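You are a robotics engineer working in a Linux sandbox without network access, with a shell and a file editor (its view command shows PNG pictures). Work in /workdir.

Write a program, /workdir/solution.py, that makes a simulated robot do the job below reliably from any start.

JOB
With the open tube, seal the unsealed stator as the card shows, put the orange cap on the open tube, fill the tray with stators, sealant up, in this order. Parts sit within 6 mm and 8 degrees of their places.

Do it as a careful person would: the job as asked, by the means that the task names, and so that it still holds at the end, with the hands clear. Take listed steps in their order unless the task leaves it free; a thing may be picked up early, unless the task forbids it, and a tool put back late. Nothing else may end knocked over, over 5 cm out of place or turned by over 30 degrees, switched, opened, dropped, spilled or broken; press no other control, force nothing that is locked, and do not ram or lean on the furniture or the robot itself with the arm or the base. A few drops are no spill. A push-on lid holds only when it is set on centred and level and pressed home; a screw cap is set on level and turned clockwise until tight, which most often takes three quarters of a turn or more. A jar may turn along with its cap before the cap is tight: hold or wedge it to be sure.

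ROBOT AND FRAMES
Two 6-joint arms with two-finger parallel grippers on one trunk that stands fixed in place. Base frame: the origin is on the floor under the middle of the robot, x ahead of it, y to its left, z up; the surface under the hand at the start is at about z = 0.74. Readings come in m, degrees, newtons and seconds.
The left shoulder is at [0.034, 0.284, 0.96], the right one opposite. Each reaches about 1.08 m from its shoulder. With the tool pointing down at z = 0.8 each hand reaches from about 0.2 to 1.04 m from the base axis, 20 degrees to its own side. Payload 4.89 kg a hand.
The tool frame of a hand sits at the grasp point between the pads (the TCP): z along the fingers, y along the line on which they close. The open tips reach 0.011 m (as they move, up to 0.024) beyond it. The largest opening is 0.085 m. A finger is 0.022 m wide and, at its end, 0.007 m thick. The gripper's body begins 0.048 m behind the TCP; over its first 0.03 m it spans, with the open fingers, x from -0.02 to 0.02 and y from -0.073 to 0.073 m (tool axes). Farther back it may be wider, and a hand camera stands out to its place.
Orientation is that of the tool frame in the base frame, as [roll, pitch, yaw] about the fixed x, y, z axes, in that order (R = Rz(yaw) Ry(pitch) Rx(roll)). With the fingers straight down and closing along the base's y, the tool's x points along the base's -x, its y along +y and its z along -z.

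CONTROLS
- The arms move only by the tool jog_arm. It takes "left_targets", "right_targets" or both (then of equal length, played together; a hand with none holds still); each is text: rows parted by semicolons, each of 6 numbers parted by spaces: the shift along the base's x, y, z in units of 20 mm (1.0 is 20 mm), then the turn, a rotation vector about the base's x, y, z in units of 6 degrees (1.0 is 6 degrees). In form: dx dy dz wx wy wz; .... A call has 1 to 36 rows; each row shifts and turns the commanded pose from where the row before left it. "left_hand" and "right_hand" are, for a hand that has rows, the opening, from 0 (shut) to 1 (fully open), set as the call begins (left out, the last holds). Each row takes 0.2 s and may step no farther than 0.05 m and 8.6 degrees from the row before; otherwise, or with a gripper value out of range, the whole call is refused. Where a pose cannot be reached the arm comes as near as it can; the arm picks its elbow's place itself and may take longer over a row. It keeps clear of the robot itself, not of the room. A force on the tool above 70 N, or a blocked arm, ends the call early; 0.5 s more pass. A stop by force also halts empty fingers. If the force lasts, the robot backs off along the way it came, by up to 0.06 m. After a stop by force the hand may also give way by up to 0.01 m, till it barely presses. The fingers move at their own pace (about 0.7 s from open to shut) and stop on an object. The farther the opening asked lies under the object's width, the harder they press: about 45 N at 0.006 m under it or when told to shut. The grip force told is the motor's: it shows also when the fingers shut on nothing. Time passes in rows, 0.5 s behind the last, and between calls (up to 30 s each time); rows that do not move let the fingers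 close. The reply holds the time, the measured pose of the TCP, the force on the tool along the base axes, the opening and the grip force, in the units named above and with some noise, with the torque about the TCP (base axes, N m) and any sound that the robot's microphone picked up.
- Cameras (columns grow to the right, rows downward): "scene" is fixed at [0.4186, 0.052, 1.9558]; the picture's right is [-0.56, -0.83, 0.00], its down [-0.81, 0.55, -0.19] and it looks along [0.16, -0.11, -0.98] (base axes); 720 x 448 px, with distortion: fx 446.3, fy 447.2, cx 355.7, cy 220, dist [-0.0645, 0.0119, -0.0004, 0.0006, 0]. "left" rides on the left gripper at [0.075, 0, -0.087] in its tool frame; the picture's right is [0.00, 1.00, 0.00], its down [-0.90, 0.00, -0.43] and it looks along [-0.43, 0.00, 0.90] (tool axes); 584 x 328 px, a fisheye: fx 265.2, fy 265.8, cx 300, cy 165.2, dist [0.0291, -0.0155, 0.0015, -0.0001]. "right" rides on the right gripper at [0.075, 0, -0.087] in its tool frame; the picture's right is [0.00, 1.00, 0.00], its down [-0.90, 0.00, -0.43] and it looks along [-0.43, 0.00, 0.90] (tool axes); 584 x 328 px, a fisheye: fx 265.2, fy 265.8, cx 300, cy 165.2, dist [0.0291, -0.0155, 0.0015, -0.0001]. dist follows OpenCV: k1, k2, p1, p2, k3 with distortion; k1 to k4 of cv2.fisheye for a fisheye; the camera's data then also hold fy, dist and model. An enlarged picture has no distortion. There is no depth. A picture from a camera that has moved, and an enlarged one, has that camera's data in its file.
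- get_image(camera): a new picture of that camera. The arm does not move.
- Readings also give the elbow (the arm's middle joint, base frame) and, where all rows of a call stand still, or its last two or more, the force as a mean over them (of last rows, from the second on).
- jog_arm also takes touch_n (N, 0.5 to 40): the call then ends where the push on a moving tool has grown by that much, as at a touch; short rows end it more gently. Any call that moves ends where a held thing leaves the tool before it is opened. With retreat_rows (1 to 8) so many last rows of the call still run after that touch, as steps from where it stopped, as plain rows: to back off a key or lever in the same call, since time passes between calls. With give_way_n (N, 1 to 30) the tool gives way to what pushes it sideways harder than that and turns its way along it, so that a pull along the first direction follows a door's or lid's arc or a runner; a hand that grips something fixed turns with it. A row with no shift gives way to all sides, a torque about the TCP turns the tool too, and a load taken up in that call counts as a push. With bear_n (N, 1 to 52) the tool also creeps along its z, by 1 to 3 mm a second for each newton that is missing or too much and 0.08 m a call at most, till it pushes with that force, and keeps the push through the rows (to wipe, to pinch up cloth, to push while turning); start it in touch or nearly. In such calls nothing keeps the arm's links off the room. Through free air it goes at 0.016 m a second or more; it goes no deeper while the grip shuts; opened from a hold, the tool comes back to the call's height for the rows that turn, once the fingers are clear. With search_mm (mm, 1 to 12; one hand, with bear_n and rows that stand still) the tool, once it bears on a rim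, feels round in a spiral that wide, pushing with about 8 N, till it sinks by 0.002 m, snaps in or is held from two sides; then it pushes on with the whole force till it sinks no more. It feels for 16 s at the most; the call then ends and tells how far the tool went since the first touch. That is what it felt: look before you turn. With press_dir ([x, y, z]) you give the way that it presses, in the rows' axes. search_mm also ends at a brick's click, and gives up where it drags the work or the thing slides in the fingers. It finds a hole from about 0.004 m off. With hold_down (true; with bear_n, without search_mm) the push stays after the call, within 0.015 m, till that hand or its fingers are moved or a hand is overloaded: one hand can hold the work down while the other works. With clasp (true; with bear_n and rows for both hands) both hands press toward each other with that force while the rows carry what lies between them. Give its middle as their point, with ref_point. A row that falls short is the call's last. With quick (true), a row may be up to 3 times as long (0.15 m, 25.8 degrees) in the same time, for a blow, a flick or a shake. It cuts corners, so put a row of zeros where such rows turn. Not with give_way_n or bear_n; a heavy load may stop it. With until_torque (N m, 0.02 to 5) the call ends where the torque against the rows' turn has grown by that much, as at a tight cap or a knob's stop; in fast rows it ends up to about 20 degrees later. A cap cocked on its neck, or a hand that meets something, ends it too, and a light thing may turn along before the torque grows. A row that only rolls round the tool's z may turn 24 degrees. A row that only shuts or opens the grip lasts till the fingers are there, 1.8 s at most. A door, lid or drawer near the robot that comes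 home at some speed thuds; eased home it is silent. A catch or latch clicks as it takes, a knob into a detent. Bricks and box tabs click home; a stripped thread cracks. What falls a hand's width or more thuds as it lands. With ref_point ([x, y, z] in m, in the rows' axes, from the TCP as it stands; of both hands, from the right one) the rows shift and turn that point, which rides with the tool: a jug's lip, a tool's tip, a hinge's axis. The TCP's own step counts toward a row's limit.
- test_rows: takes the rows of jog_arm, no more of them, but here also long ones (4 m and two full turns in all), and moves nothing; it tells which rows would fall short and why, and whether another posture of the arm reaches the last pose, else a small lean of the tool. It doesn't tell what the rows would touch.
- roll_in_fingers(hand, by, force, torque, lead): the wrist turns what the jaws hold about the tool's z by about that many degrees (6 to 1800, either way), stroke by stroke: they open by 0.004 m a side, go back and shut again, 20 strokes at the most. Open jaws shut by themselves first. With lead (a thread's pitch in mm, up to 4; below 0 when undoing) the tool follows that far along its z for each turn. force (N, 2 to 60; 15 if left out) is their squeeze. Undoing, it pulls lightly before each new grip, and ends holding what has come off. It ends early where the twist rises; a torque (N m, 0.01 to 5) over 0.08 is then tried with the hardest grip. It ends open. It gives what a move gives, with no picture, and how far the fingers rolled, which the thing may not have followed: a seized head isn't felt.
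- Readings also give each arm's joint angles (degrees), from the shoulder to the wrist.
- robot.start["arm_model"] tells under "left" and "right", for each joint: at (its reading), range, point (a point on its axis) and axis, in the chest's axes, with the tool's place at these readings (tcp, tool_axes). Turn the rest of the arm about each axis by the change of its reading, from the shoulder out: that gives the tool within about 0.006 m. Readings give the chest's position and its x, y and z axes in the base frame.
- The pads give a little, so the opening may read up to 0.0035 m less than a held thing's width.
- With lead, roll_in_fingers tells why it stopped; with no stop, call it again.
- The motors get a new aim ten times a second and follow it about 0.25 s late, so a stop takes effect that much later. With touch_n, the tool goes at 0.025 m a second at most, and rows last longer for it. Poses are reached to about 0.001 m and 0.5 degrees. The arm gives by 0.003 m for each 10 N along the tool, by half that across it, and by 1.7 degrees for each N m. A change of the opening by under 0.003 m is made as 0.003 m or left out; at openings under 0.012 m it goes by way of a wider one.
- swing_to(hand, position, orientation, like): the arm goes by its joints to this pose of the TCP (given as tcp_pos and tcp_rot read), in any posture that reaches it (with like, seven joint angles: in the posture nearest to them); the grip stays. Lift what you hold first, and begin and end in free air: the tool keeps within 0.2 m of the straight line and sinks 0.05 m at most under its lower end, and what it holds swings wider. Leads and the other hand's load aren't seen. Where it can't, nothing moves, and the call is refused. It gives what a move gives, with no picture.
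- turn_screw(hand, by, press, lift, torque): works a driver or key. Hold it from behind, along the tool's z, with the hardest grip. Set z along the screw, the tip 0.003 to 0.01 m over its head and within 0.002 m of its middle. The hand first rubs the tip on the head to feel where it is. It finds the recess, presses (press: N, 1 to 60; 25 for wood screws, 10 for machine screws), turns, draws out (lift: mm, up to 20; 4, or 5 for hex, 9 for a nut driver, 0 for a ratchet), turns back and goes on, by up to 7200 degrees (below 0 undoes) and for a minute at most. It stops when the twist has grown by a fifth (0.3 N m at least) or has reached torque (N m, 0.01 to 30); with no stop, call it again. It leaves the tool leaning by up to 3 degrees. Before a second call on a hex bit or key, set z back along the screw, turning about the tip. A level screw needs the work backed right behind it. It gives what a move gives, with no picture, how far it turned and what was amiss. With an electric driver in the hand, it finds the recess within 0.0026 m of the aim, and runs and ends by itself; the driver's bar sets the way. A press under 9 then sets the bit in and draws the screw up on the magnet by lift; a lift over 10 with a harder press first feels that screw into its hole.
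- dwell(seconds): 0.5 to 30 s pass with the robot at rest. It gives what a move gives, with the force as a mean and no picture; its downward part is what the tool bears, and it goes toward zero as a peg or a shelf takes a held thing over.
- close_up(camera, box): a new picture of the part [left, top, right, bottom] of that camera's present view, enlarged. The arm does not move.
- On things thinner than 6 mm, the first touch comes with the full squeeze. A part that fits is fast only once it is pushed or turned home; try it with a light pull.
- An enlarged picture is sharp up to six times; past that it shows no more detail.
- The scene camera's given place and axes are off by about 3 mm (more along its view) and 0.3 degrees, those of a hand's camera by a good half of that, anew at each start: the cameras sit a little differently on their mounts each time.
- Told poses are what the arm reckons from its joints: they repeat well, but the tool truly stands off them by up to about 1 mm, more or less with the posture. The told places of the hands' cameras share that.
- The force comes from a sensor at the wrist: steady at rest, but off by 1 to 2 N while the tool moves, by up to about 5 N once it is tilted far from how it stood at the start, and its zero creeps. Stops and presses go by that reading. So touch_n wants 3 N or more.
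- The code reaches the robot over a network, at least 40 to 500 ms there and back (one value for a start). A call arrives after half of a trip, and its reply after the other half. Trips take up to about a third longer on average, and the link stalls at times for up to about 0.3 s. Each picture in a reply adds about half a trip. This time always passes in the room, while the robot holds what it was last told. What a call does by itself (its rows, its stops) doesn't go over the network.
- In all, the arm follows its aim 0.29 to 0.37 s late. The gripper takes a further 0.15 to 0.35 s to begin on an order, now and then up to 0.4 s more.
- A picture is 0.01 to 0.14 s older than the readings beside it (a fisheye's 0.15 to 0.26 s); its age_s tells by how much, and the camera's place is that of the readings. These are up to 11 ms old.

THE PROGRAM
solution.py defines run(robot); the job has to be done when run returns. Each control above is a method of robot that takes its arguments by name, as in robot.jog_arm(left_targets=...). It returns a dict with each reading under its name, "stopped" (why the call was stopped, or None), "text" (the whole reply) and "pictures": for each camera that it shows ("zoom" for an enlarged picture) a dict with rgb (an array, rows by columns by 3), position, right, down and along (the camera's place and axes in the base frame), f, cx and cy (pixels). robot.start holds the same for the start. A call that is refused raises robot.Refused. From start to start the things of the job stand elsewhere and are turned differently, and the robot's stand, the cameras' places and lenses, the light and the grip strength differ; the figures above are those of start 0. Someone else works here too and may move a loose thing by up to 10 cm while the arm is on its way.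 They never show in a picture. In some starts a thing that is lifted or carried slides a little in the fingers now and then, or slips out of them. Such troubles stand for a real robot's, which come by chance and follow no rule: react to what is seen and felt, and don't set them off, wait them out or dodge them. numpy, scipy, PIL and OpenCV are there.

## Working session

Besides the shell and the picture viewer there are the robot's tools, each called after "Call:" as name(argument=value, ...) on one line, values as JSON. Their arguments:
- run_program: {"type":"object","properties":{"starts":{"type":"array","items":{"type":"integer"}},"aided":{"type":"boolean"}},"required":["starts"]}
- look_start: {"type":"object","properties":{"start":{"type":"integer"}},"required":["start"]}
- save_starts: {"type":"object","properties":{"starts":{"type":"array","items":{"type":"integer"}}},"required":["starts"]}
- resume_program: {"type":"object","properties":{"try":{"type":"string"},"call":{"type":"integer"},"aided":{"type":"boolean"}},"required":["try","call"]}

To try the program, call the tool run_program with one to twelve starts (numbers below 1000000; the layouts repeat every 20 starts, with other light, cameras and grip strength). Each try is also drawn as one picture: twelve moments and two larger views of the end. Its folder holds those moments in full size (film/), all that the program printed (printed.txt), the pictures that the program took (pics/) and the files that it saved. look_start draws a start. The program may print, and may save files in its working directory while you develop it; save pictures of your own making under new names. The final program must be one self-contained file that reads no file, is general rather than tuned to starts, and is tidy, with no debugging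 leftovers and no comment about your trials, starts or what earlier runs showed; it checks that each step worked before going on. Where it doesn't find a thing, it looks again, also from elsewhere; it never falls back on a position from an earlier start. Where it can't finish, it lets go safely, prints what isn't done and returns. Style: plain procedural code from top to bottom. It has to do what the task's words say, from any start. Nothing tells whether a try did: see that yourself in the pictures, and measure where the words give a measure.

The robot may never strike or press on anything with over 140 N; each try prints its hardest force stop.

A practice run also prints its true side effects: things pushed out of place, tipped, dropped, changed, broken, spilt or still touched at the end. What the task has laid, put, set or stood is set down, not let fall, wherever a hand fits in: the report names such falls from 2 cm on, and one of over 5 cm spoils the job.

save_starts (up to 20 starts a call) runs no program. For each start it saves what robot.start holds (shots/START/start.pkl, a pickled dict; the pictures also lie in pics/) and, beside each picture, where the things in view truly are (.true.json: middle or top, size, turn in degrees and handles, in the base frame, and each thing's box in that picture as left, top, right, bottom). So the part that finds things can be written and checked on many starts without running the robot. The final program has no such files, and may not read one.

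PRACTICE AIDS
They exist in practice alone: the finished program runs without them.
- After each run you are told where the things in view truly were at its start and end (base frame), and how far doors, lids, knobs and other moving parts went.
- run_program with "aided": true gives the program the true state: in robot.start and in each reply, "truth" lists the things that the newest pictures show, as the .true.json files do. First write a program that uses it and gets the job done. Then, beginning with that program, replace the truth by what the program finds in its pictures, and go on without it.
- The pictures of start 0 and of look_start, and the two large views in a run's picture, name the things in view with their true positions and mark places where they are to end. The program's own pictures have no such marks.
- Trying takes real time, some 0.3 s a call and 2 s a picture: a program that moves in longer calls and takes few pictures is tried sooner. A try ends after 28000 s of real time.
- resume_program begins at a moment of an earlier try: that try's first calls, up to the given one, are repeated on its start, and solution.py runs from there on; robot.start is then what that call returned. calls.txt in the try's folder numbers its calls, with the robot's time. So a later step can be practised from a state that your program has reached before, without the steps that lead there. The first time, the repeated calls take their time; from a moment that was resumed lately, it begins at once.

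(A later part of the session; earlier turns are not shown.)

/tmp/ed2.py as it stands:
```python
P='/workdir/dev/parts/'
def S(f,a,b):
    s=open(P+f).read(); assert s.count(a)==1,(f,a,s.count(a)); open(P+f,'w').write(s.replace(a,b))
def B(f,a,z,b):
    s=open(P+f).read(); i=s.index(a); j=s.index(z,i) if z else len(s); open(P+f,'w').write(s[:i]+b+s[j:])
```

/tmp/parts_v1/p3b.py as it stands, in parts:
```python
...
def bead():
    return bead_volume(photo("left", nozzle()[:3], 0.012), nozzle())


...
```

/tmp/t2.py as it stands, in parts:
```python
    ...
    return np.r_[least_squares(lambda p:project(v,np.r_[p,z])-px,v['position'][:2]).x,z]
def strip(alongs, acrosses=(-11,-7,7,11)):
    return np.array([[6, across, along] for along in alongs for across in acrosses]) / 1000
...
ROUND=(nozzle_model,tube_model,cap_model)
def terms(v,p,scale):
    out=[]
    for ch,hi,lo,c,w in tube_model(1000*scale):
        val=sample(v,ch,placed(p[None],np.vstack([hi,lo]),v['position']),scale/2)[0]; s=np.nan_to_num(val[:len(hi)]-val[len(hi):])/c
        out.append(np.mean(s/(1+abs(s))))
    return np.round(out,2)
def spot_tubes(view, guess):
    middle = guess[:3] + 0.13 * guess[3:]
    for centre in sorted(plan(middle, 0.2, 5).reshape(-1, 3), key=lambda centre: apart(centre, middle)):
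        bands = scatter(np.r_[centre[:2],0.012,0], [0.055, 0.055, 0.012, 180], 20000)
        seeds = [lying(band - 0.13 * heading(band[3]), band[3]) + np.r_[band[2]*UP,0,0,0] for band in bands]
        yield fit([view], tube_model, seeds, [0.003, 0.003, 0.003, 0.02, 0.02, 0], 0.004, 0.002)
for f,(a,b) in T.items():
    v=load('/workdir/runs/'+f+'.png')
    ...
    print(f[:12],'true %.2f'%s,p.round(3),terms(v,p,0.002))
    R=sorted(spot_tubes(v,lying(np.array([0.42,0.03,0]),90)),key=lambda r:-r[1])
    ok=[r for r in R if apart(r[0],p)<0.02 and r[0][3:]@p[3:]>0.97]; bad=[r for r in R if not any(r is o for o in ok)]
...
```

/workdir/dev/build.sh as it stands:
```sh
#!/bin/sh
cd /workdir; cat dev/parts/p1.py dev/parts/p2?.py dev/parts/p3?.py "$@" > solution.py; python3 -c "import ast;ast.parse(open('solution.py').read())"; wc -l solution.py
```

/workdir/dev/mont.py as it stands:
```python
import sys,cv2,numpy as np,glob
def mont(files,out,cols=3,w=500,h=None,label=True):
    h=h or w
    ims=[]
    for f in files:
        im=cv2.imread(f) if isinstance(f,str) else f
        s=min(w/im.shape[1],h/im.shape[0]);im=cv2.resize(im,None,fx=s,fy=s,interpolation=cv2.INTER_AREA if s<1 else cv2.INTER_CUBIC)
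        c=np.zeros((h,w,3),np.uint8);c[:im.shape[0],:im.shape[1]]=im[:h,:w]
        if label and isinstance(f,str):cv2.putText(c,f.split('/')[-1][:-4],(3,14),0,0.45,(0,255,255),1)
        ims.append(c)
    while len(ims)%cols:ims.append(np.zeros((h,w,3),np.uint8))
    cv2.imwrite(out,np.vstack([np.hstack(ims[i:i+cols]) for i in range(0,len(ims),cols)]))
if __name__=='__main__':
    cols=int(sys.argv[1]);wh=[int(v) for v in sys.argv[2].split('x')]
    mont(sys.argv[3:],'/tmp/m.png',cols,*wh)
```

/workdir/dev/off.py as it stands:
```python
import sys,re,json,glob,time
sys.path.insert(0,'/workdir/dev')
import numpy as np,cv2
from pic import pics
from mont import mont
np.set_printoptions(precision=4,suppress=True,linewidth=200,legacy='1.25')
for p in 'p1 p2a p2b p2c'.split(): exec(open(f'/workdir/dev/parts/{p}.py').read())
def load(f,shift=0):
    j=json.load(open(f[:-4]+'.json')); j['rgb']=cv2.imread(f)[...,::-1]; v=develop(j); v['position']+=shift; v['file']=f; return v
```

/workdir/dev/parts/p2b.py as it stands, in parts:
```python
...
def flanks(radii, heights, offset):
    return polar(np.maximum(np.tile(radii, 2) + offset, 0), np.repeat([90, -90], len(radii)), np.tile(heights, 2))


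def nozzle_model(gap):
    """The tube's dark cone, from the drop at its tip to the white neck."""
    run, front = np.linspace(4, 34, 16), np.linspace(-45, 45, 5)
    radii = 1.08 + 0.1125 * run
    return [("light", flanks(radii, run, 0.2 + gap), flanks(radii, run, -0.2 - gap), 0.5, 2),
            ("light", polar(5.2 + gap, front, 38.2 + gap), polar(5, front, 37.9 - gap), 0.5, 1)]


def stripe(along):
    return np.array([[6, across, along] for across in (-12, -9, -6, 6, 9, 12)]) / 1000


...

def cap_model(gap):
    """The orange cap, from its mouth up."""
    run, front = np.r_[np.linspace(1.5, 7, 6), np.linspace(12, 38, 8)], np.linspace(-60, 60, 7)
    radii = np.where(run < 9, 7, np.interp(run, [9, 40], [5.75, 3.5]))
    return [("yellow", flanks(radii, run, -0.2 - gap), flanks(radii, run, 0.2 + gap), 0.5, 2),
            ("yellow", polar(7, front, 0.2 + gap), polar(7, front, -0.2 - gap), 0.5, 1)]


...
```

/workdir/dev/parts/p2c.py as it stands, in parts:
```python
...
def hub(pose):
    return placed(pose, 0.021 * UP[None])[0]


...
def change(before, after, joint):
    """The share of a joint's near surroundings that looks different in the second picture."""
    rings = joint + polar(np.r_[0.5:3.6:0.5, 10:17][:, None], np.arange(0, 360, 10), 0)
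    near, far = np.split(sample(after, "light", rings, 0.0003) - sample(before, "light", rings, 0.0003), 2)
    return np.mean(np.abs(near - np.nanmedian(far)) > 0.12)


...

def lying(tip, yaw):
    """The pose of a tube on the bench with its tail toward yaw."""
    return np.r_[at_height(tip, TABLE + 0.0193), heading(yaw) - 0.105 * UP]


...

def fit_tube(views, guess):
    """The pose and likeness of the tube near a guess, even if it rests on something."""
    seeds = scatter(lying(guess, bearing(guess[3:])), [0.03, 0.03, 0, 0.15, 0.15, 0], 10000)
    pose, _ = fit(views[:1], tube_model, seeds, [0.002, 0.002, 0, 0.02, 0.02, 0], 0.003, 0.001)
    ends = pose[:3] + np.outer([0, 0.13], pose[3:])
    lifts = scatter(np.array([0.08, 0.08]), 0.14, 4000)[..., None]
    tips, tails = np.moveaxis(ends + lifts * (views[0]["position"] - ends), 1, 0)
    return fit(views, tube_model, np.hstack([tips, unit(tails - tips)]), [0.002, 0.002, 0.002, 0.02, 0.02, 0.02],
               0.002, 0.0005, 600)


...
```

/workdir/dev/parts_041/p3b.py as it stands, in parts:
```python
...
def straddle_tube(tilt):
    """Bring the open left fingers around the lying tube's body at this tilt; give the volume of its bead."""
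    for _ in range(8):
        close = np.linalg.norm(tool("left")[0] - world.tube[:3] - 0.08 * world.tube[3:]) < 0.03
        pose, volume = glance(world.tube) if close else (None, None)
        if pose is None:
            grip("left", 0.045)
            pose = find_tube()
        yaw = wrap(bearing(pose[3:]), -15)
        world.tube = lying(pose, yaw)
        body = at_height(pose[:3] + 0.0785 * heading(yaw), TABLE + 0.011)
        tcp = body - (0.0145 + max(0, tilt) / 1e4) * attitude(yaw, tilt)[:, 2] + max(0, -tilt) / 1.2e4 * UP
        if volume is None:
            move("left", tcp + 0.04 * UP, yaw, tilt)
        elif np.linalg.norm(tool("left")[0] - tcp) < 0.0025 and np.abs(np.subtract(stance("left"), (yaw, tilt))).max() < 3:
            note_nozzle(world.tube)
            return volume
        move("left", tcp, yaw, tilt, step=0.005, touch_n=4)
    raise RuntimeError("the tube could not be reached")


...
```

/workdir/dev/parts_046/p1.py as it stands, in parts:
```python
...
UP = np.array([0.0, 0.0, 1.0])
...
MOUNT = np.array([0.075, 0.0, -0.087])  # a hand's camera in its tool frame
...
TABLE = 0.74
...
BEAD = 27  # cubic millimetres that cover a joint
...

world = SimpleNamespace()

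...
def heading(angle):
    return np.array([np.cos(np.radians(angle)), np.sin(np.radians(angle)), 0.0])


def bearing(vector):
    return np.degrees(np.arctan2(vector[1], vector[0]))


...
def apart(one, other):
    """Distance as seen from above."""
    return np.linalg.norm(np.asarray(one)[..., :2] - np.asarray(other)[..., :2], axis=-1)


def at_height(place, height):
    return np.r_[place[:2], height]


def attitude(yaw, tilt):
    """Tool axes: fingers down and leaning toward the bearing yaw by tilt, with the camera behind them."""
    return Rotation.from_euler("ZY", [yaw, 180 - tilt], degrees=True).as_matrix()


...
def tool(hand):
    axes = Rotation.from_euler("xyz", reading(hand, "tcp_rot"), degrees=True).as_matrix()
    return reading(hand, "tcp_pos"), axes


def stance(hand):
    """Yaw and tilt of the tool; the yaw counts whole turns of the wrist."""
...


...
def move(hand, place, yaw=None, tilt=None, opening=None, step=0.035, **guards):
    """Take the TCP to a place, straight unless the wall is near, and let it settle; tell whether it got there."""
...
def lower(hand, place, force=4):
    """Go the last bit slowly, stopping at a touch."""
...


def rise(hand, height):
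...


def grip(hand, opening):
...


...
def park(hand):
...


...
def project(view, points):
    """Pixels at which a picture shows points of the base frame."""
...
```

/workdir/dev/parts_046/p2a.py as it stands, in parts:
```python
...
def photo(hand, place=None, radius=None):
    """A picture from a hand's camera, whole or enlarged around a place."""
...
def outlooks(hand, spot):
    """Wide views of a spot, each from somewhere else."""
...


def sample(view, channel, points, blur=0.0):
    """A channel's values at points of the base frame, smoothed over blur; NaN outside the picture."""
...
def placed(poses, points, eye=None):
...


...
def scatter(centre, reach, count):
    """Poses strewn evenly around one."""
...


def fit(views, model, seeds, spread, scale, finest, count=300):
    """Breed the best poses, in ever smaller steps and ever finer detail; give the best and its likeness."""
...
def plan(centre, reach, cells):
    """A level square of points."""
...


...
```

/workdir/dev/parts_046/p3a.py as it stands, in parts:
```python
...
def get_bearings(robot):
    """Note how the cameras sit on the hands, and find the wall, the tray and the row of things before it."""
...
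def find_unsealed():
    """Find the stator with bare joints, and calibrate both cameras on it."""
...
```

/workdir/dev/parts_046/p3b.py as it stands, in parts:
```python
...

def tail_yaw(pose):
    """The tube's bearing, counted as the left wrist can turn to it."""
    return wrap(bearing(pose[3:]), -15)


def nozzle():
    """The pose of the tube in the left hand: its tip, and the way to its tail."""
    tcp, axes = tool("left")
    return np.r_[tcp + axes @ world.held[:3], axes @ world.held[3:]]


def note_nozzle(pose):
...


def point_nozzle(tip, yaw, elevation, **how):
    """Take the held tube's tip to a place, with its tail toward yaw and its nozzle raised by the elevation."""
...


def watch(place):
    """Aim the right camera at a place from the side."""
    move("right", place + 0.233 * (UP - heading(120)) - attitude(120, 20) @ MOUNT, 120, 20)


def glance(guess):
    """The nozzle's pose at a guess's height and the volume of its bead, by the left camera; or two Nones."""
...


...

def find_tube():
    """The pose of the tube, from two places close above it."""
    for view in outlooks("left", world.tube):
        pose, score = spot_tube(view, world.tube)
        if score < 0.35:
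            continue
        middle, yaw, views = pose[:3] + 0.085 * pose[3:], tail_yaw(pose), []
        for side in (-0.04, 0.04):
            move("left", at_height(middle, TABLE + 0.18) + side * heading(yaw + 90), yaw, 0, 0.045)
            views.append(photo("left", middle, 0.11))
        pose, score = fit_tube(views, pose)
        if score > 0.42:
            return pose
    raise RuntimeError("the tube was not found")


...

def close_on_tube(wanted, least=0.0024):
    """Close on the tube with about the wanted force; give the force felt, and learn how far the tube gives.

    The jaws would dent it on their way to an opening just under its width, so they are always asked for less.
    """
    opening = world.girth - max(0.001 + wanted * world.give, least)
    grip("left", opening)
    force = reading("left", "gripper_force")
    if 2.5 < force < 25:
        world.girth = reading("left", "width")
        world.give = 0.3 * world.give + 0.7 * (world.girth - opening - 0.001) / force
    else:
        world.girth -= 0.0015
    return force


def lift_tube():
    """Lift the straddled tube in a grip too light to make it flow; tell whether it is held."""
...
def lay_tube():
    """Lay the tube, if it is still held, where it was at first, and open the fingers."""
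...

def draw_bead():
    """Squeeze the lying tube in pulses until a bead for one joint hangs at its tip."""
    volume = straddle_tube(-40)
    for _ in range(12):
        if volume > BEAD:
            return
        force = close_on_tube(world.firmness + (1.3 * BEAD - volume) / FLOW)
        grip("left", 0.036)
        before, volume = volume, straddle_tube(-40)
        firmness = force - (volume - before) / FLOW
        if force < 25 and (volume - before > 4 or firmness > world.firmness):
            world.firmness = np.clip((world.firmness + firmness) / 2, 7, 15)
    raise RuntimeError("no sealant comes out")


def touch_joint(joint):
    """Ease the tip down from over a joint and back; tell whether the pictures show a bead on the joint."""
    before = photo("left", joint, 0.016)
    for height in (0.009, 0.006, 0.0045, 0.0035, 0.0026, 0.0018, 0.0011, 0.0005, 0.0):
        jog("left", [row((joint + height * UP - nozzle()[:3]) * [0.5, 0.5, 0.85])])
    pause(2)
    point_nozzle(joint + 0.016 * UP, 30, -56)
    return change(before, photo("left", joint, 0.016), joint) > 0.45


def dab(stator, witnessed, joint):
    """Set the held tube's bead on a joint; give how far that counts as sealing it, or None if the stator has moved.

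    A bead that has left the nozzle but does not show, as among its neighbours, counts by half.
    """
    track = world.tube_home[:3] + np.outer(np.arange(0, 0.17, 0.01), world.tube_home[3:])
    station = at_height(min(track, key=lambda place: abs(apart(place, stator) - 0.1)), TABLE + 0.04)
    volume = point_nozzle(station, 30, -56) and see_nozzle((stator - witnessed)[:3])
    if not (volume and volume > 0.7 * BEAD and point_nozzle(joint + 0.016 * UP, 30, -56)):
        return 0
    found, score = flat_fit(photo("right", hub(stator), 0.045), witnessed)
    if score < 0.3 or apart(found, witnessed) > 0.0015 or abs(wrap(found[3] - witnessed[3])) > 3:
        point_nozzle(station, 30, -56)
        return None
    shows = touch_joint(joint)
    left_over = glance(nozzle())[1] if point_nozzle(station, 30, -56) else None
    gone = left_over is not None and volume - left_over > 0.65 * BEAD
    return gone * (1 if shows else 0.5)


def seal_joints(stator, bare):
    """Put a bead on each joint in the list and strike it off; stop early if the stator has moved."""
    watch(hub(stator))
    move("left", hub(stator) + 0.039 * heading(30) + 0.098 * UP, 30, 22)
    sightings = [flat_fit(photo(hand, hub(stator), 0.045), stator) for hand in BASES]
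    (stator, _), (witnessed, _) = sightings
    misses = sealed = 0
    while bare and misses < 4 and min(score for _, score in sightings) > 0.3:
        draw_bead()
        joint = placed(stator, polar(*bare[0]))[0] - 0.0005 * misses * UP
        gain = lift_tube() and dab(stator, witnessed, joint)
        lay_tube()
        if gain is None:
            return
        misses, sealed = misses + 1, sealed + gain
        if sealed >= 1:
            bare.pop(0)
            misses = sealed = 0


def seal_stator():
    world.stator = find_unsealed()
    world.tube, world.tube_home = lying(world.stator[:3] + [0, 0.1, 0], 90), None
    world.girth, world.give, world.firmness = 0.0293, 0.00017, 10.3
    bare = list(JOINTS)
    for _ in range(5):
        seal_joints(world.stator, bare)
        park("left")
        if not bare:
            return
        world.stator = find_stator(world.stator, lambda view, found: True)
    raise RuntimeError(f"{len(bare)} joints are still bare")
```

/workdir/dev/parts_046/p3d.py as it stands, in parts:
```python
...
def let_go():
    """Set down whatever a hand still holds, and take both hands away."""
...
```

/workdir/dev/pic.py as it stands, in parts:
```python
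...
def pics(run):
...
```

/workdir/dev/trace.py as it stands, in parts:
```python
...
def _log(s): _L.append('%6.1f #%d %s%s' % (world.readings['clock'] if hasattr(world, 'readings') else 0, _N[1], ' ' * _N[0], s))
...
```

```bash
cd /workdir; sed -i 's/lying(band - 0.13/lying(band[:3] - 0.13/; s/lying(np.array(\[0.42,0.03,0\]),90)/lying(p[:3]+[0.03,0.1,0],90)/' /tmp/t2.py; python3 /tmp/t2.py
```

```text
046_start0/p true 0.61 [ 0.407 -0.238  0.77   0.782  0.615 -0.107] [0.12 0.55 0.72 0.78 0.46 0.84]
    found [0.61, 0.61, 0.61] false 0.48 [ 0.529 -0.122  0.777 -0.699 -0.708 -0.105] [0.07 0.24 0.67 0.76 0.44 0.55]
046_start2/p true 0.61 [ 0.387  0.179  0.739  0.422 -0.906 -0.022] [0.41 0.42 0.75 0.77 0.6  0.6 ]
    found [] false 0.41 [ 0.39   0.499  0.769  0.671 -0.734 -0.106] [0.   0.   0.65 0.79 0.62 0.32]
046_start3/p true 0.65 [ 0.425 -0.188  0.751  0.899  0.438  0.003] [0.28 0.53 0.78 0.78 0.6  0.8 ]
    found [0.65] false 0.46 [ 0.715  0.378  0.795 -0.639 -0.762 -0.108] [-0.   -0.    0.66  0.76  0.6   0.5 ]
046_start16/ true 0.63 [ 0.297 -0.071  0.723  0.618  0.786 -0.005] [0.49 0.53 0.74 0.69 0.42 0.77]
    found [0.62, 0.51, 0.5] false 0.43 [ 0.454  0.428  0.767 -0.477 -0.873 -0.105] [-0.    0.    0.71  0.79  0.56  0.38]
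046_start17/ true 0.59 [ 0.496 -0.076  0.744 -0.025  0.987 -0.159] [0.52 0.58 0.59 0.71 0.14 0.79]
    found [0.54] false 0.52 [ 0.342  0.028  0.791  0.958 -0.262 -0.115] [0.1  0.58 0.72 0.59 0.62 0.54]
046_start18/ true 0.60 [ 0.479 -0.23   0.749  0.36   0.915 -0.182] [0.35 0.6  0.74 0.69 0.36 0.72]
    found [0.54] false 0.43 [ 0.606  0.114  0.791  0.158 -0.983 -0.098] [ 0.35  0.59  0.68  0.74 -0.05  0.3 ]
045_start115 true 0.51 [ 0.46  -0.019  0.789  0.826  0.529 -0.193] [0.58 0.61 0.58 0.46 0.6  0.38]
    found [0.51] false 0.43 [ 0.683  0.511  0.778 -0.532 -0.84  -0.104] [0.01 0.01 0.67 0.79 0.7  0.33]
046_start0/p true 0.65 [ 0.425 -0.101  0.76   0.011  0.973 -0.231] [0.5  0.59 0.71 0.7  0.52 0.75]
    found [0.62] false 0.41 [ 0.656  0.412  0.783 -0.762 -0.639 -0.103] [ 0.   -0.01  0.66  0.76  0.61  0.3 ]
```

```bash
cd /workdir; cat > /tmp/t3.py <<'EOF'
exec(open('/workdir/dev/off.py').read())
for k in (0,2,3,16,17,18):
    run=f'/workdir/runs/046_start{k}'
    L=open(run+'/log.txt').read().split('\n')
    i=[n for n,l in enumerate(L) if '< find_tube' in l][0]
    c=int(re.search(r'#(\d+)',L[i]).group(1)); P=pics(run); fs=[P[n] for n in sorted(P) if n<=c][-3:]
    p0=np.array(re.search(r'\[(.*)\]',L[i]).group(1).split(),float)
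    me=np.array(re.search(r"'left': array\(\[(.*?)\]",L[-2]).group(1).split(','),float)
    V=[load(f) for f in fs]
    p,s=fit(V[1:],nozzle_model,scatter(lying(p0,bearing(p0[3:])),[0.004,0.004,0.004,0.03,0.03,0],3000),[0.001,0.001,0.001,0.01,0.01,0],0.001,0.0003)
    out=[]
    for v in V:
        al=np.arange(100,185,0.25)
        pts=np.array([[[6,ac,a] for a in al] for ac in (-11,-9,9,11)])/1000
        pr=np.nanmean([sample(v,'light',placed(p[None],q,v['position']))[0] for q in pts],0)
        d=np.convolve(pr,np.r_[np.ones(8),-np.ones(8)],'same'); d[:10]=d[-10:]=0; d=np.nan_to_num(d)
        out.append((al[np.argmin(d[:120])],al[120+np.argmax(d[120:240])]))
    print(k,p.round(4),round(s,2),out)
EOF
python3 /tmp/t3.py
```

```text
0 [ 0.4278 -0.0983  0.762   0.0385  0.9934 -0.1078] 0.61 [(108.5, 132.75), (109.75, 132.75), (109.5, 134.0)]
2 [ 0.4641  0.0124  0.7585 -0.1341  0.9852 -0.1073] 0.54 [(113.25, 136.25), (110.25, 133.5), (109.5, 134.0)]
3 [ 0.5109 -0.033   0.7578 -0.1583  0.9816 -0.107 ] 0.57 [(107.75, 131.25), (109.75, 133.25), (109.5, 134.0)]
16 [ 0.4351 -0.0758  0.7577 -0.0375  0.9936 -0.1068] 0.62 [(107.0, 130.0), (109.75, 133.0), (108.75, 133.5)]
17 [ 0.4458  0.0861  0.7583 -0.1049  0.9887 -0.1072] 0.6 [(109.75, 137.0), (109.5, 133.25), (108.75, 133.25)]
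18 [ 0.4938 -0.1319  0.7583 -0.1763  0.9789 -0.1037] 0.62 [(109.75, 135.5), (110.25, 134.0), (109.25, 134.5)]
```

```bash
cd /workdir; cat >> /tmp/t3.py <<'EOF'
    if k in (2,16,18):
        ims=globals().get('ims',[])
        for v in V:
            al,ac=np.meshgrid(np.arange(-5,185,0.25),np.arange(-30,30,0.25))
            q=np.stack([0*al,ac,al],-1).reshape(-1,3)/1000
            px=project(v,placed(p[None],q,v['position'])[0]).reshape(*al.shape,2).astype(np.float32)
            im=cv2.remap(np.ascontiguousarray(v['rgb'][...,::-1]),px,None,cv2.INTER_LINEAR)
            for a in range(0,181,10): cv2.line(im,(20+4*a,0),(20+4*a,12 if a%50 else 24),(0,0,255),1)
            for a in (20,60,110,134,160):
                for c in (-20,-15,-10,10,15,20): cv2.circle(im,(20+4*a,120+4*c),1,(0,0,255),-1)
            ims.append(im)
mont(ims,'/tmp/m.png',3,760,240)
EOF
python3 /tmp/t3.py >/dev/null
```

```text
(no output)
```

View /tmp/m.png

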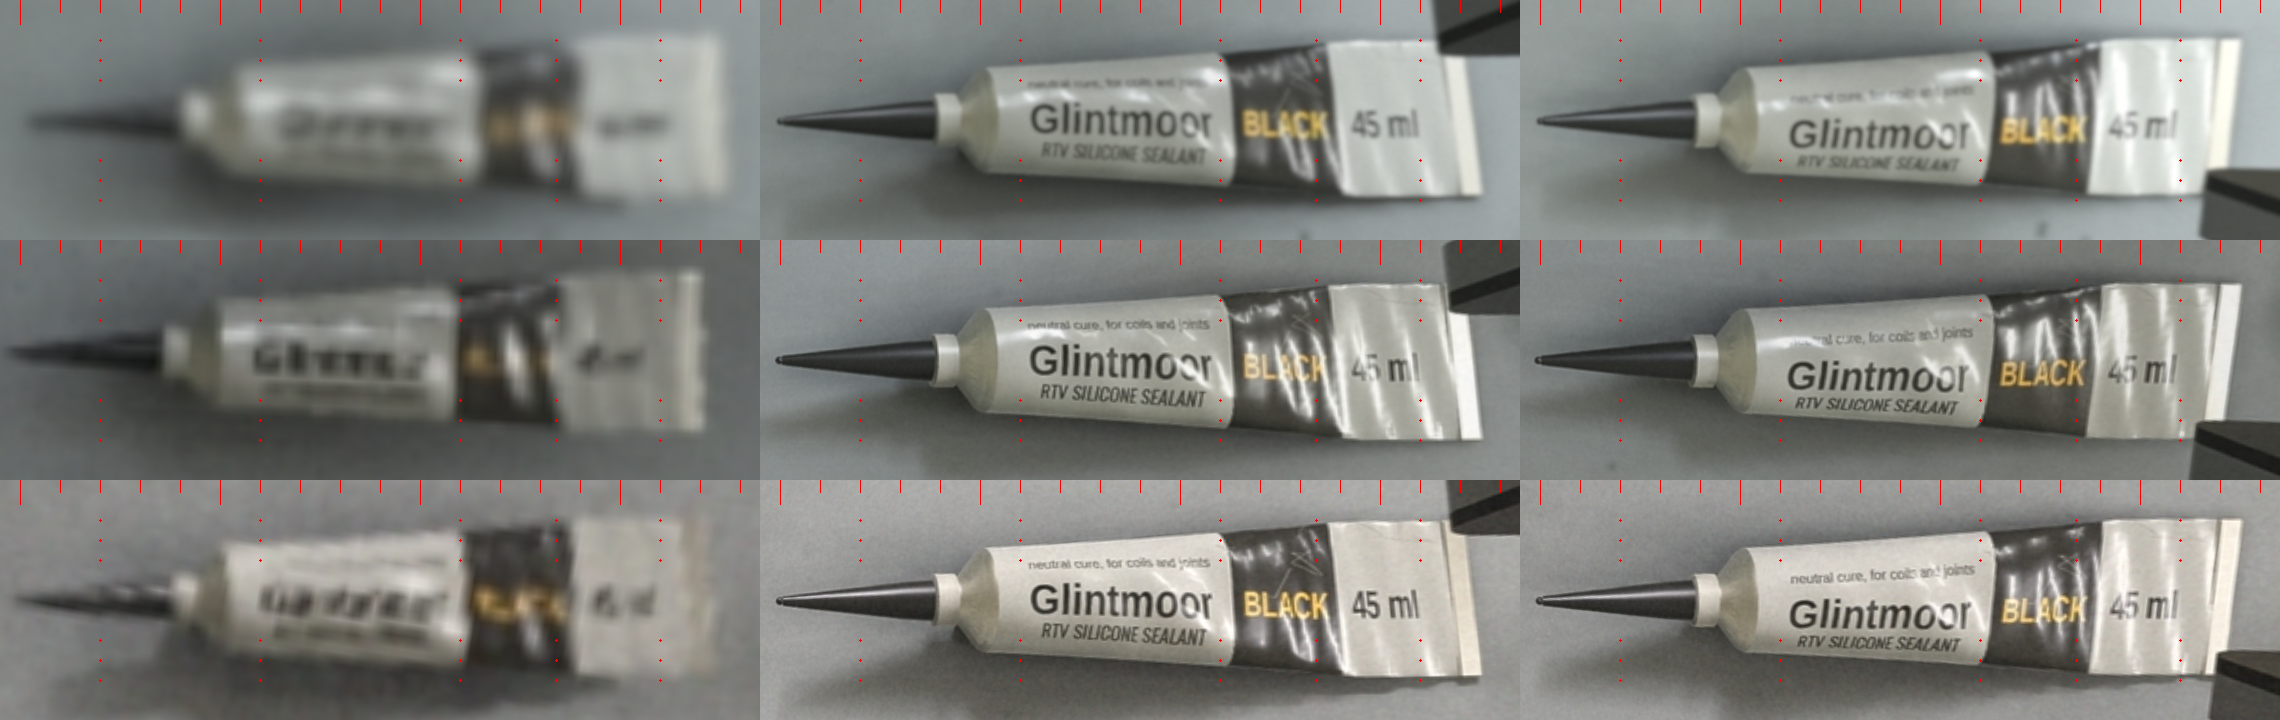

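```bash
cd /workdir; cat > /tmp/e.py <<'EOF'
exec(open('/tmp/ed2.py').read())
B('p2b.py','def stripe','def cap_model','''def stripes(runs):
    return np.array([[3, across, run] for run in runs for across in (-11, -7, 7, 11)]) / 1000


def body_edges(runs, offset):
    return flanks(np.interp(runs, [55, 138], [13, 19.3]), runs, offset)


def tube_model(gap):
    """Also the black band between the pale label and the pale tail, and the outline of all three."""
    band, pale, wide = np.r_[116:133:5], np.r_[58:105:9, 142:168:8], gap + 0.5
    return nozzle_model(gap) + [
        ("light", stripes([111 - wide, 136.5 + wide]), stripes([111 + wide, 136.5 - wide]), 0.3, 2),
        ("light", stripes([58, 62, 106, 143, 153, 163]), stripes(np.r_[116:132:3]), 0.3, 2),
        ("light", body_edges(band, wide), body_edges(band, -wide), 0.3, 1.5),
        ("light", body_edges(pale, -wide), body_edges(pale, wide), 0.1, 3)]


''')
B('p2c.py','def lying','def fit_tube','''def lying(tip, yaw, lift=0.0):
    """The pose of a tube on the bench with its tail toward yaw."""
    return np.r_[at_height(tip, TABLE + 0.0193 + lift), heading(yaw) - 0.105 * UP]


def spot_tubes(view, guess):
    """The pose and likeness of what is most like a lying tube in each square around a guess, the best first."""
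    found = []
    for centre in plan(guess[:3] + 0.08 * guess[3:], 0.16, 5).reshape(-1, 3):
        seeds = [lying(middle[:3] - 0.1 * heading(middle[3]), middle[3], middle[2])
                 for middle in scatter(np.r_[centre[:2], 0.01, 0], [0.045, 0.045, 0.01, 180], 20000)]
        found.append(fit([view], tube_model, seeds, [0.003, 0.003, 0.003, 0.02, 0.02, 0], 0.005, 0.002))
    return sorted(found, key=lambda sighting: -sighting[1])


''')
s=open('/tmp/t2.py').read()
i=s.index('def strip'); j=s.index('def terms'); s=s[:i]+s[j:]
i=s.index('def spot_tubes'); j=s.index('for f,(a,b)'); s=s[:i]+s[j:]
open('/tmp/t2.py','w').write(s)
EOF
python3 /tmp/e.py; time python3 /tmp/t2.py
```

```text
046_start0/p true 0.61 [ 0.41  -0.23   0.796  0.781  0.615 -0.108] [0.14 0.58 0.71 0.77 0.47 0.85]
    found [0.61, 0.61, 0.61, 0.6] false 0.36 [ 0.423  0.039  0.781  0.589  0.801 -0.107] [-0.01  0.04  0.59  0.59  0.66  0.28]
046_start2/p true 0.60 [ 0.393  0.172  0.764  0.404 -0.902 -0.151] [0.41 0.45 0.73 0.77 0.58 0.59]
    found [] false 0.43 [ 0.61   0.263  0.775 -0.986  0.129 -0.109] [0.35 0.54 0.49 0.71 0.65 0.11]
046_start3/p true 0.65 [ 0.43  -0.183  0.777  0.899  0.437 -0.027] [0.27 0.57 0.75 0.77 0.59 0.81]
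    found [0.65] false 0.47 [ 0.561 -0.116  0.736 -0.868 -0.486 -0.098] [0.21 0.59 0.48 0.69 0.5  0.43]
046_start16/ true 0.62 [ 0.307 -0.073  0.748  0.627  0.778  0.04 ] [0.47 0.49 0.74 0.68 0.42 0.76]
    found [0.62, 0.62] false 0.40 [ 0.449  0.223  0.773  0.717  0.689 -0.106] [-0.01 -0.01  0.68  0.63  0.63  0.34]
046_start17/ true 0.59 [ 0.496 -0.076  0.751 -0.038  0.999  0.006] [0.52 0.56 0.56 0.57 0.39 0.8 ]
    found [0.59, 0.59] false 0.42 [ 0.388  0.398  0.778  0.681 -0.729 -0.064] [-0.02 -0.02  0.65  0.81  0.68  0.33]
046_start18/ true 0.59 [ 0.482 -0.224  0.774  0.361  0.92  -0.154] [0.37 0.57 0.72 0.66 0.38 0.73]
    found [0.59, 0.45] false 0.40 [ 0.574  0.004  0.766 -0.383 -0.917 -0.11 ] [-0.02 -0.    0.74  0.68  0.39  0.42]
045_start115 true 0.49 [ 0.46  -0.019  0.787  0.851  0.526 -0.012] [0.59 0.6  0.58 0.47 0.58 0.31]
    found [0.49, 0.48, 0.3] false 0.41 [ 0.512  0.329  0.783 -0.243 -0.965 -0.102] [ 0.   -0.    0.64  0.76  0.68  0.31]
046_start0/p true 0.65 [ 0.425 -0.101  0.76   0.038  0.997 -0.065] [0.49 0.58 0.71 0.7  0.56 0.74]
    found [0.65] false 0.40 [ 0.508  0.185  0.766  0.994  0.009 -0.113] [0.17 0.73 0.59 0.67 0.37 0.16]
real	2m5.507s
user	1m59.066s
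sys	0m7.711s
```

```bash
cd /workdir; cat > /tmp/e.py <<'EOF'
exec(open('/tmp/ed2.py').read())
B('p2c.py','def fit_tube','def spot_caps','''def fit_tube(views, guess):
    """The pose and likeness of the tube near a guess, even if it rests on something."""
    seeds = scatter(guess, [0.02, 0.02, 0.02, 0.12, 0.12, 0.25], 20000)
    pose, _ = fit(views, tube_model, seeds, [0.003, 0.003, 0.005, 0.03, 0.03, 0.06], 0.004, 0.001, 600)
    return fit(views, tube_model, pose, [0.001, 0.001, 0.003, 0.01, 0.01, 0.04], 0.001, 0.0005)


''')
EOF
python3 /tmp/e.py; cat > /tmp/t4.py <<'EOF'
exec(open('/workdir/dev/off.py').read())
G={'046_start3':(('086','089'),[0.43,-0.183,0.777,0.899,0.437,-0.1]),'046_start17':(('245','247'),[0.496,-0.076,0.751,-0.038,0.999,-0.1]),'046_start18':(('154','156'),[0.482,-0.224,0.774,0.361,0.92,-0.1]),
'045_start115':(('108','110'),[0.46,-0.019,0.787,0.851,0.526,-0.1]),'046_start0':(('034','037'),[0.425,-0.101,0.76,0.038,0.997,-0.1])}
ims=[]
for r,(fs,g) in G.items():
    V=[load(f'/workdir/runs/{r}/pics/{f}_zoom.png') for f in fs]
    for d in (0,[0.01,-0.01,0.01,0.05,0,0],[-0.008,0.01,-0.015,0,0.05,0]):
        t=time.time(); p,s=fit_tube(V,np.array(g)+d); print(r,p.round(4),'%.2f'%s,'body z %.4f'%(p[2]+0.0785*p[5]-TABLE),'%.1fs'%(time.time()-t))
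    rev=np.r_[p[:3]+0.175*p[3:],-p[3:5],-0.1]; print('   reversed %.2f'%fit_tube(V,rev)[1],'shifted %.2f'%fit_tube(V,p+[0.06*p[4],-0.06*p[3],0,0,0,0])[1])
EOF
python3 /tmp/t4.py
```

```text
046_start3 [ 0.4318 -0.1824  0.7653  0.8949  0.4383  0.084 ] 0.61 body z 0.0319 1.0s
046_start3 [ 0.4319 -0.1823  0.7651  0.8949  0.4378  0.0859] 0.61 body z 0.0318 0.9s
046_start3 [ 0.4319 -0.1823  0.7651  0.8948  0.4382  0.0861] 0.61 body z 0.0318 0.9s
   reversed 0.38 shifted 0.13
046_start17 [ 0.4986 -0.0732  0.7568 -0.0204  0.9949 -0.0991] 0.63 body z 0.0090 0.9s
046_start17 [ 0.4985 -0.0732  0.7566 -0.0203  0.9952 -0.0962] 0.63 body z 0.0090 0.8s
046_start17 [ 0.4986 -0.0732  0.7567 -0.0203  0.9951 -0.097 ] 0.63 body z 0.0091 0.8s
   reversed 0.24 shifted 0.14
046_start18 [ 0.4786 -0.2187  0.7878  0.3887  0.8811 -0.2694] 0.49 body z 0.0266 0.8s
046_start18 [ 0.4786 -0.2187  0.7879  0.3888  0.881  -0.2698] 0.49 body z 0.0267 0.9s
046_start18 [ 0.4786 -0.2187  0.7879  0.3889  0.8808 -0.2702] 0.49 body z 0.0267 0.8s
   reversed 0.27 shifted 0.08
045_start115 [ 0.4611 -0.0184  0.796   0.8412  0.5303 -0.1059] 0.53 body z 0.0477 0.9s
045_start115 [ 0.4612 -0.0185  0.796   0.8407  0.5311 -0.106 ] 0.53 body z 0.0477 0.9s
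045_start115 [ 0.4611 -0.0185  0.7961  0.8412  0.5303 -0.1059] 0.53 body z 0.0478 1.0s
   reversed 0.19 shifted 0.22
046_start0 [ 0.4277 -0.0983  0.7618  0.0386  0.9934 -0.108 ] 0.63 body z 0.0133 1.0s
046_start0 [ 0.4277 -0.0983  0.7617  0.0383  0.9935 -0.1071] 0.63 body z 0.0133 0.9s
046_start0 [ 0.4277 -0.0983  0.7616  0.0384  0.9936 -0.1066] 0.63 body z 0.0133 1.0s
   reversed 0.22 shifted 0.14
```

```bash
cd /workdir; cat > /tmp/e.py <<'EOF'
exec(open('/tmp/ed2.py').read())
S('p1.py','''world = SimpleNamespace()''','''WAIST = 0.0785  # from the tube's tip to where it is held
DABBING = (70, -56)  # the bearing of the tube's tail and the elevation of its nozzle

world = SimpleNamespace()''')
B('p3b.py','def tail_yaw','def nozzle','''def tail_yaw(pose):
    return bearing(pose[3:])


def waist(pose):
    return pose[:3] + WAIST * pose[3:]


''')
S('p3b.py','''place + 0.233 * (UP - heading(120)) - attitude(120, 20) @ MOUNT, 120, 20)''','''place + 0.233 * (UP - heading(130)) - attitude(130, 20) @ MOUNT, 130, 20)''')
B('p3b.py','def find_tube','def close_on_tube','''def square_grasp(pose, side):
    """TCP, yaw and tilt that hold a tube at right angles; side is -1 for a hand turned the other way round."""
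    yaw, tilt = bearing(side * pose[3:]), side * np.degrees(np.arcsin(pose[5]))
    return waist(pose) - 0.0155 * attitude(yaw, tilt)[:, 2], yaw, tilt


def easy_side(pose):
    return 1 if abs(tail_yaw(pose)) < 110 else -1


def find_tube():
    """The pose of the tube, from two places close above it."""
    park("right")
    for view in outlooks("left", waist(world.tube)):
        tried = []
        for pose, score in spot_tubes(view, world.tube):
            if score > 0.42 and len(tried) < 3 and all(apart(pose, other) > 0.02 for other in tried):
                tried.append(pose)
                yaw, views = square_grasp(pose, easy_side(pose))[1], []
                for shift in np.outer([-0.04, 0.04], heading(yaw + 90)):
                    move("left", at_height(waist(pose) + shift, TABLE + 0.18), yaw, 0, 0.045)
                    views.append(photo("left", waist(pose), 0.11))
                pose, score = fit_tube(views, pose)
                if score > 0.43:
                    return pose
    raise RuntimeError("the tube was not found")


def fetch_tube(pose):
    """Take the tube from wherever it has fallen, and lay it where it was at first."""
    (tcp, *taken), (home, *laid) = (square_grasp(tube, easy_side(pose)) for tube in (pose, world.tube_home))
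    world.tube, girth, height = pose, world.girth, max(TABLE + 0.08, tcp[2] + 0.03)
    if move("left", tcp + 0.04 * UP, *taken):
        lower("left", tcp)
        if lift_tube() and rise("left", height) and move("left", at_height(home, height), *laid):
            lower("left", home, 3)
            world.tube = world.tube_home
    grip("left", 0.045)
    rise("left", TABLE + 0.12)
    world.girth = girth


def straddle_tube(tilt):
    """Bring the open left fingers around the lying tube's body at this tilt; give the volume of its bead."""
    for _ in range(12):
        close = np.linalg.norm(tool("left")[0] - waist(world.tube)) < 0.03
        pose, volume = glance(world.tube) if close else (None, None)
        if pose is None:
            grip("left", 0.045)
            pose = find_tube()
            if world.tube_home is None:
                world.tube_home = lying(pose, tail_yaw(pose))
            astray = apart(waist(pose), waist(world.tube_home)) > 0.02 or pose[3:] @ world.tube_home[3:] < 0.98
            if astray or waist(pose)[2] > TABLE + 0.016:
                fetch_tube(pose)
                continue
        yaw = tail_yaw(pose)
        world.tube = lying(pose, yaw)
        depth, lift = 0.0145 + max(0, tilt) / 1e4, max(0, -tilt) / 1.2e4
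        tcp = waist(world.tube) - depth * attitude(yaw, tilt)[:, 2] + lift * UP
        if volume is None:
            move("left", tcp + 0.04 * UP, yaw, tilt)
        elif np.linalg.norm(tool("left")[0] - tcp) < 0.0025 and np.allclose(stance("left"), (yaw, tilt), atol=3):
            note_nozzle(world.tube)
            return volume
        move("left", tcp, yaw, tilt, step=0.005, touch_n=4)
    raise RuntimeError("the tube could not be reached")


''')
S('p3b.py','''    point_nozzle(joint + 0.016 * UP, 30, -56)
    return change(before, photo("left", joint, 0.016), joint) > 0.45''','''    held = point_nozzle(joint + 0.016 * UP, *DABBING)
    return held and change(before, photo("left", joint, 0.016), joint) > 0.45''')
S('p3b.py','''    left_over = glance(nozzle())[1] if point_nozzle(station, 30, -56) else None
    gone = left_over is not None and volume - left_over > 0.65 * BEAD
    return gone * (1 if shows else 0.5)''','''    left_over = glance(nozzle())[1] if point_nozzle(station, *DABBING) else None
    if left_over is None:
        return 1 if shows else 0
    return (volume - left_over > 0.65 * BEAD) * (1 if shows else 0.5)''')
s=open(P+'p3b.py').read().replace('30, -56)','*DABBING)'); open(P+'p3b.py','w').write(s)
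S('p3b.py','''0.039 * heading(30) + 0.098 * UP, 30, 22)''','''0.039 * heading(DABBING[0]) + 0.098 * UP, DABBING[0], 22)''')
S('p3b.py','''        draw_bead()
        joint =''','''        draw_bead()
        watch(watched)
        joint =''')
S('p3b.py','''    watch(hub(stator))
    move(''','''    watched = hub(stator)
    watch(watched)
    move(''')
S('p3b.py','''    for _ in range(5):
        seal_joints''','''    for _ in range(8):
        seal_joints''')
S('p2c.py','guess[:3] + 0.08 * guess[3:], 0.16','guess[:3] + WAIST * guess[3:], 0.16')
EOF
python3 /tmp/e.py; grep -n "DABBING\|30, \|tail_yaw" dev/parts/p3*.py
```

```text
dev/parts/p3b.py:5:def tail_yaw(pose):
dev/parts/p3b.py:32:    move("right", place + 0.233 * (UP - heading(130)) - attitude(130, 20) @ MOUNT, 130, 20)
dev/parts/p3b.py:63:    return 1 if abs(tail_yaw(pose)) < 110 else -1
dev/parts/p3b.py:107:                world.tube_home = lying(pose, tail_yaw(pose))
dev/parts/p3b.py:112:        yaw = tail_yaw(pose)
dev/parts/p3b.py:152:    tip, yaw = world.tube_home[:3], tail_yaw(world.tube_home)
dev/parts/p3b.py:155:    world.tube = lying(nozzle(), tail_yaw(nozzle()))
dev/parts/p3b.py:182:    held = point_nozzle(joint + 0.016 * UP, *DABBING)
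dev/parts/p3b.py:193:    volume = point_nozzle(station, *DABBING) and see_nozzle((stator - witnessed)[:3])
dev/parts/p3b.py:194:    if not (volume and volume > 0.7 * BEAD and point_nozzle(joint + 0.016 * UP, *DABBING)):
dev/parts/p3b.py:198:        point_nozzle(station, *DABBING)
dev/parts/p3b.py:201:    left_over = glance(nozzle())[1] if point_nozzle(station, *DABBING) else None
dev/parts/p3b.py:211:    move("left", hub(stator) + 0.039 * heading(DABBING[0]) + 0.098 * UP, DABBING[0], 22)
```

```bash
cd /workdir; cat > dev/x_tubedrop.py <<'EOF'

def _job(robot):
    get_bearings(robot)
    world.stator = find_unsealed()
    world.tube, world.tube_home = lying(world.stator[:3] + [0, 0.1, 0], 90), None
    world.girth, world.give, world.firmness = 0.0293, 0.00017, 10.3
    dice = np.random.default_rng(int(world.stator[0] * 1e6))
    kinds = ['station', 'joint', 'path', 'up', 'uppath', 'joint', 'station', 'path', 'uppath']
    try:
      for n, kind in enumerate(dice.permutation(kinds)):
        t0 = world.readings['clock']
        straddle_tube(10 if kind[:2] == 'up' else -40)
        watch(hub(world.stator))
        t1 = world.readings['clock']
        if not lift_tube(): print('nolift', end=' '); continue
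        track = world.tube_home[:3] + np.outer(np.arange(0, 0.17, 0.01), world.tube_home[3:])
        station = at_height(min(track, key=lambda place: abs(apart(place, world.stator) - 0.1)), TABLE + 0.04)
        top = at_height(world.tube_home[:3] + 0.085 * world.tube_home[3:], TABLE + 0.175)
        f = dice.uniform(0.3, 0.8)
        if kind == 'station': point_nozzle(station, *DABBING)
        if kind == 'path': point_nozzle(nozzle()[:3] * (1 - f) + f * station, 90 - 20 * f, 6 - 62 * f)
        if kind == 'joint':
            point_nozzle(station, *DABBING); point_nozzle(hub(world.stator) + 0.021 * heading(dice.uniform(0, 360)) + dice.choice([0.006, 0.018]) * UP, *DABBING)
        if kind == 'up': rise('left', TABLE + 0.09); point_nozzle(top + dice.choice([0, 0.015]) * UP, 60, 90)
        if kind == 'uppath': rise('left', TABLE + 0.09); point_nozzle(nozzle()[:3] * (1 - f) + f * top + 0.015 * UP, 90 - 30 * f, 6 + 84 * f)
        grip('left', 0.045)
        _log('DROP %d %s' % (n, kind)); print('(%.0f)%s' % (t1 - t0, kind), end=' ')
        lay_tube()
      straddle_tube(-40)
      print('ok')
    except Exception as e:
      print('FAILED', repr(e)[:100]); _log(_tb.format_exc())
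    let_go()
_run = _job
EOF
dev/build.sh dev/trace.py dev/x_tubedrop.py
```

```text
1247 solution.py
```

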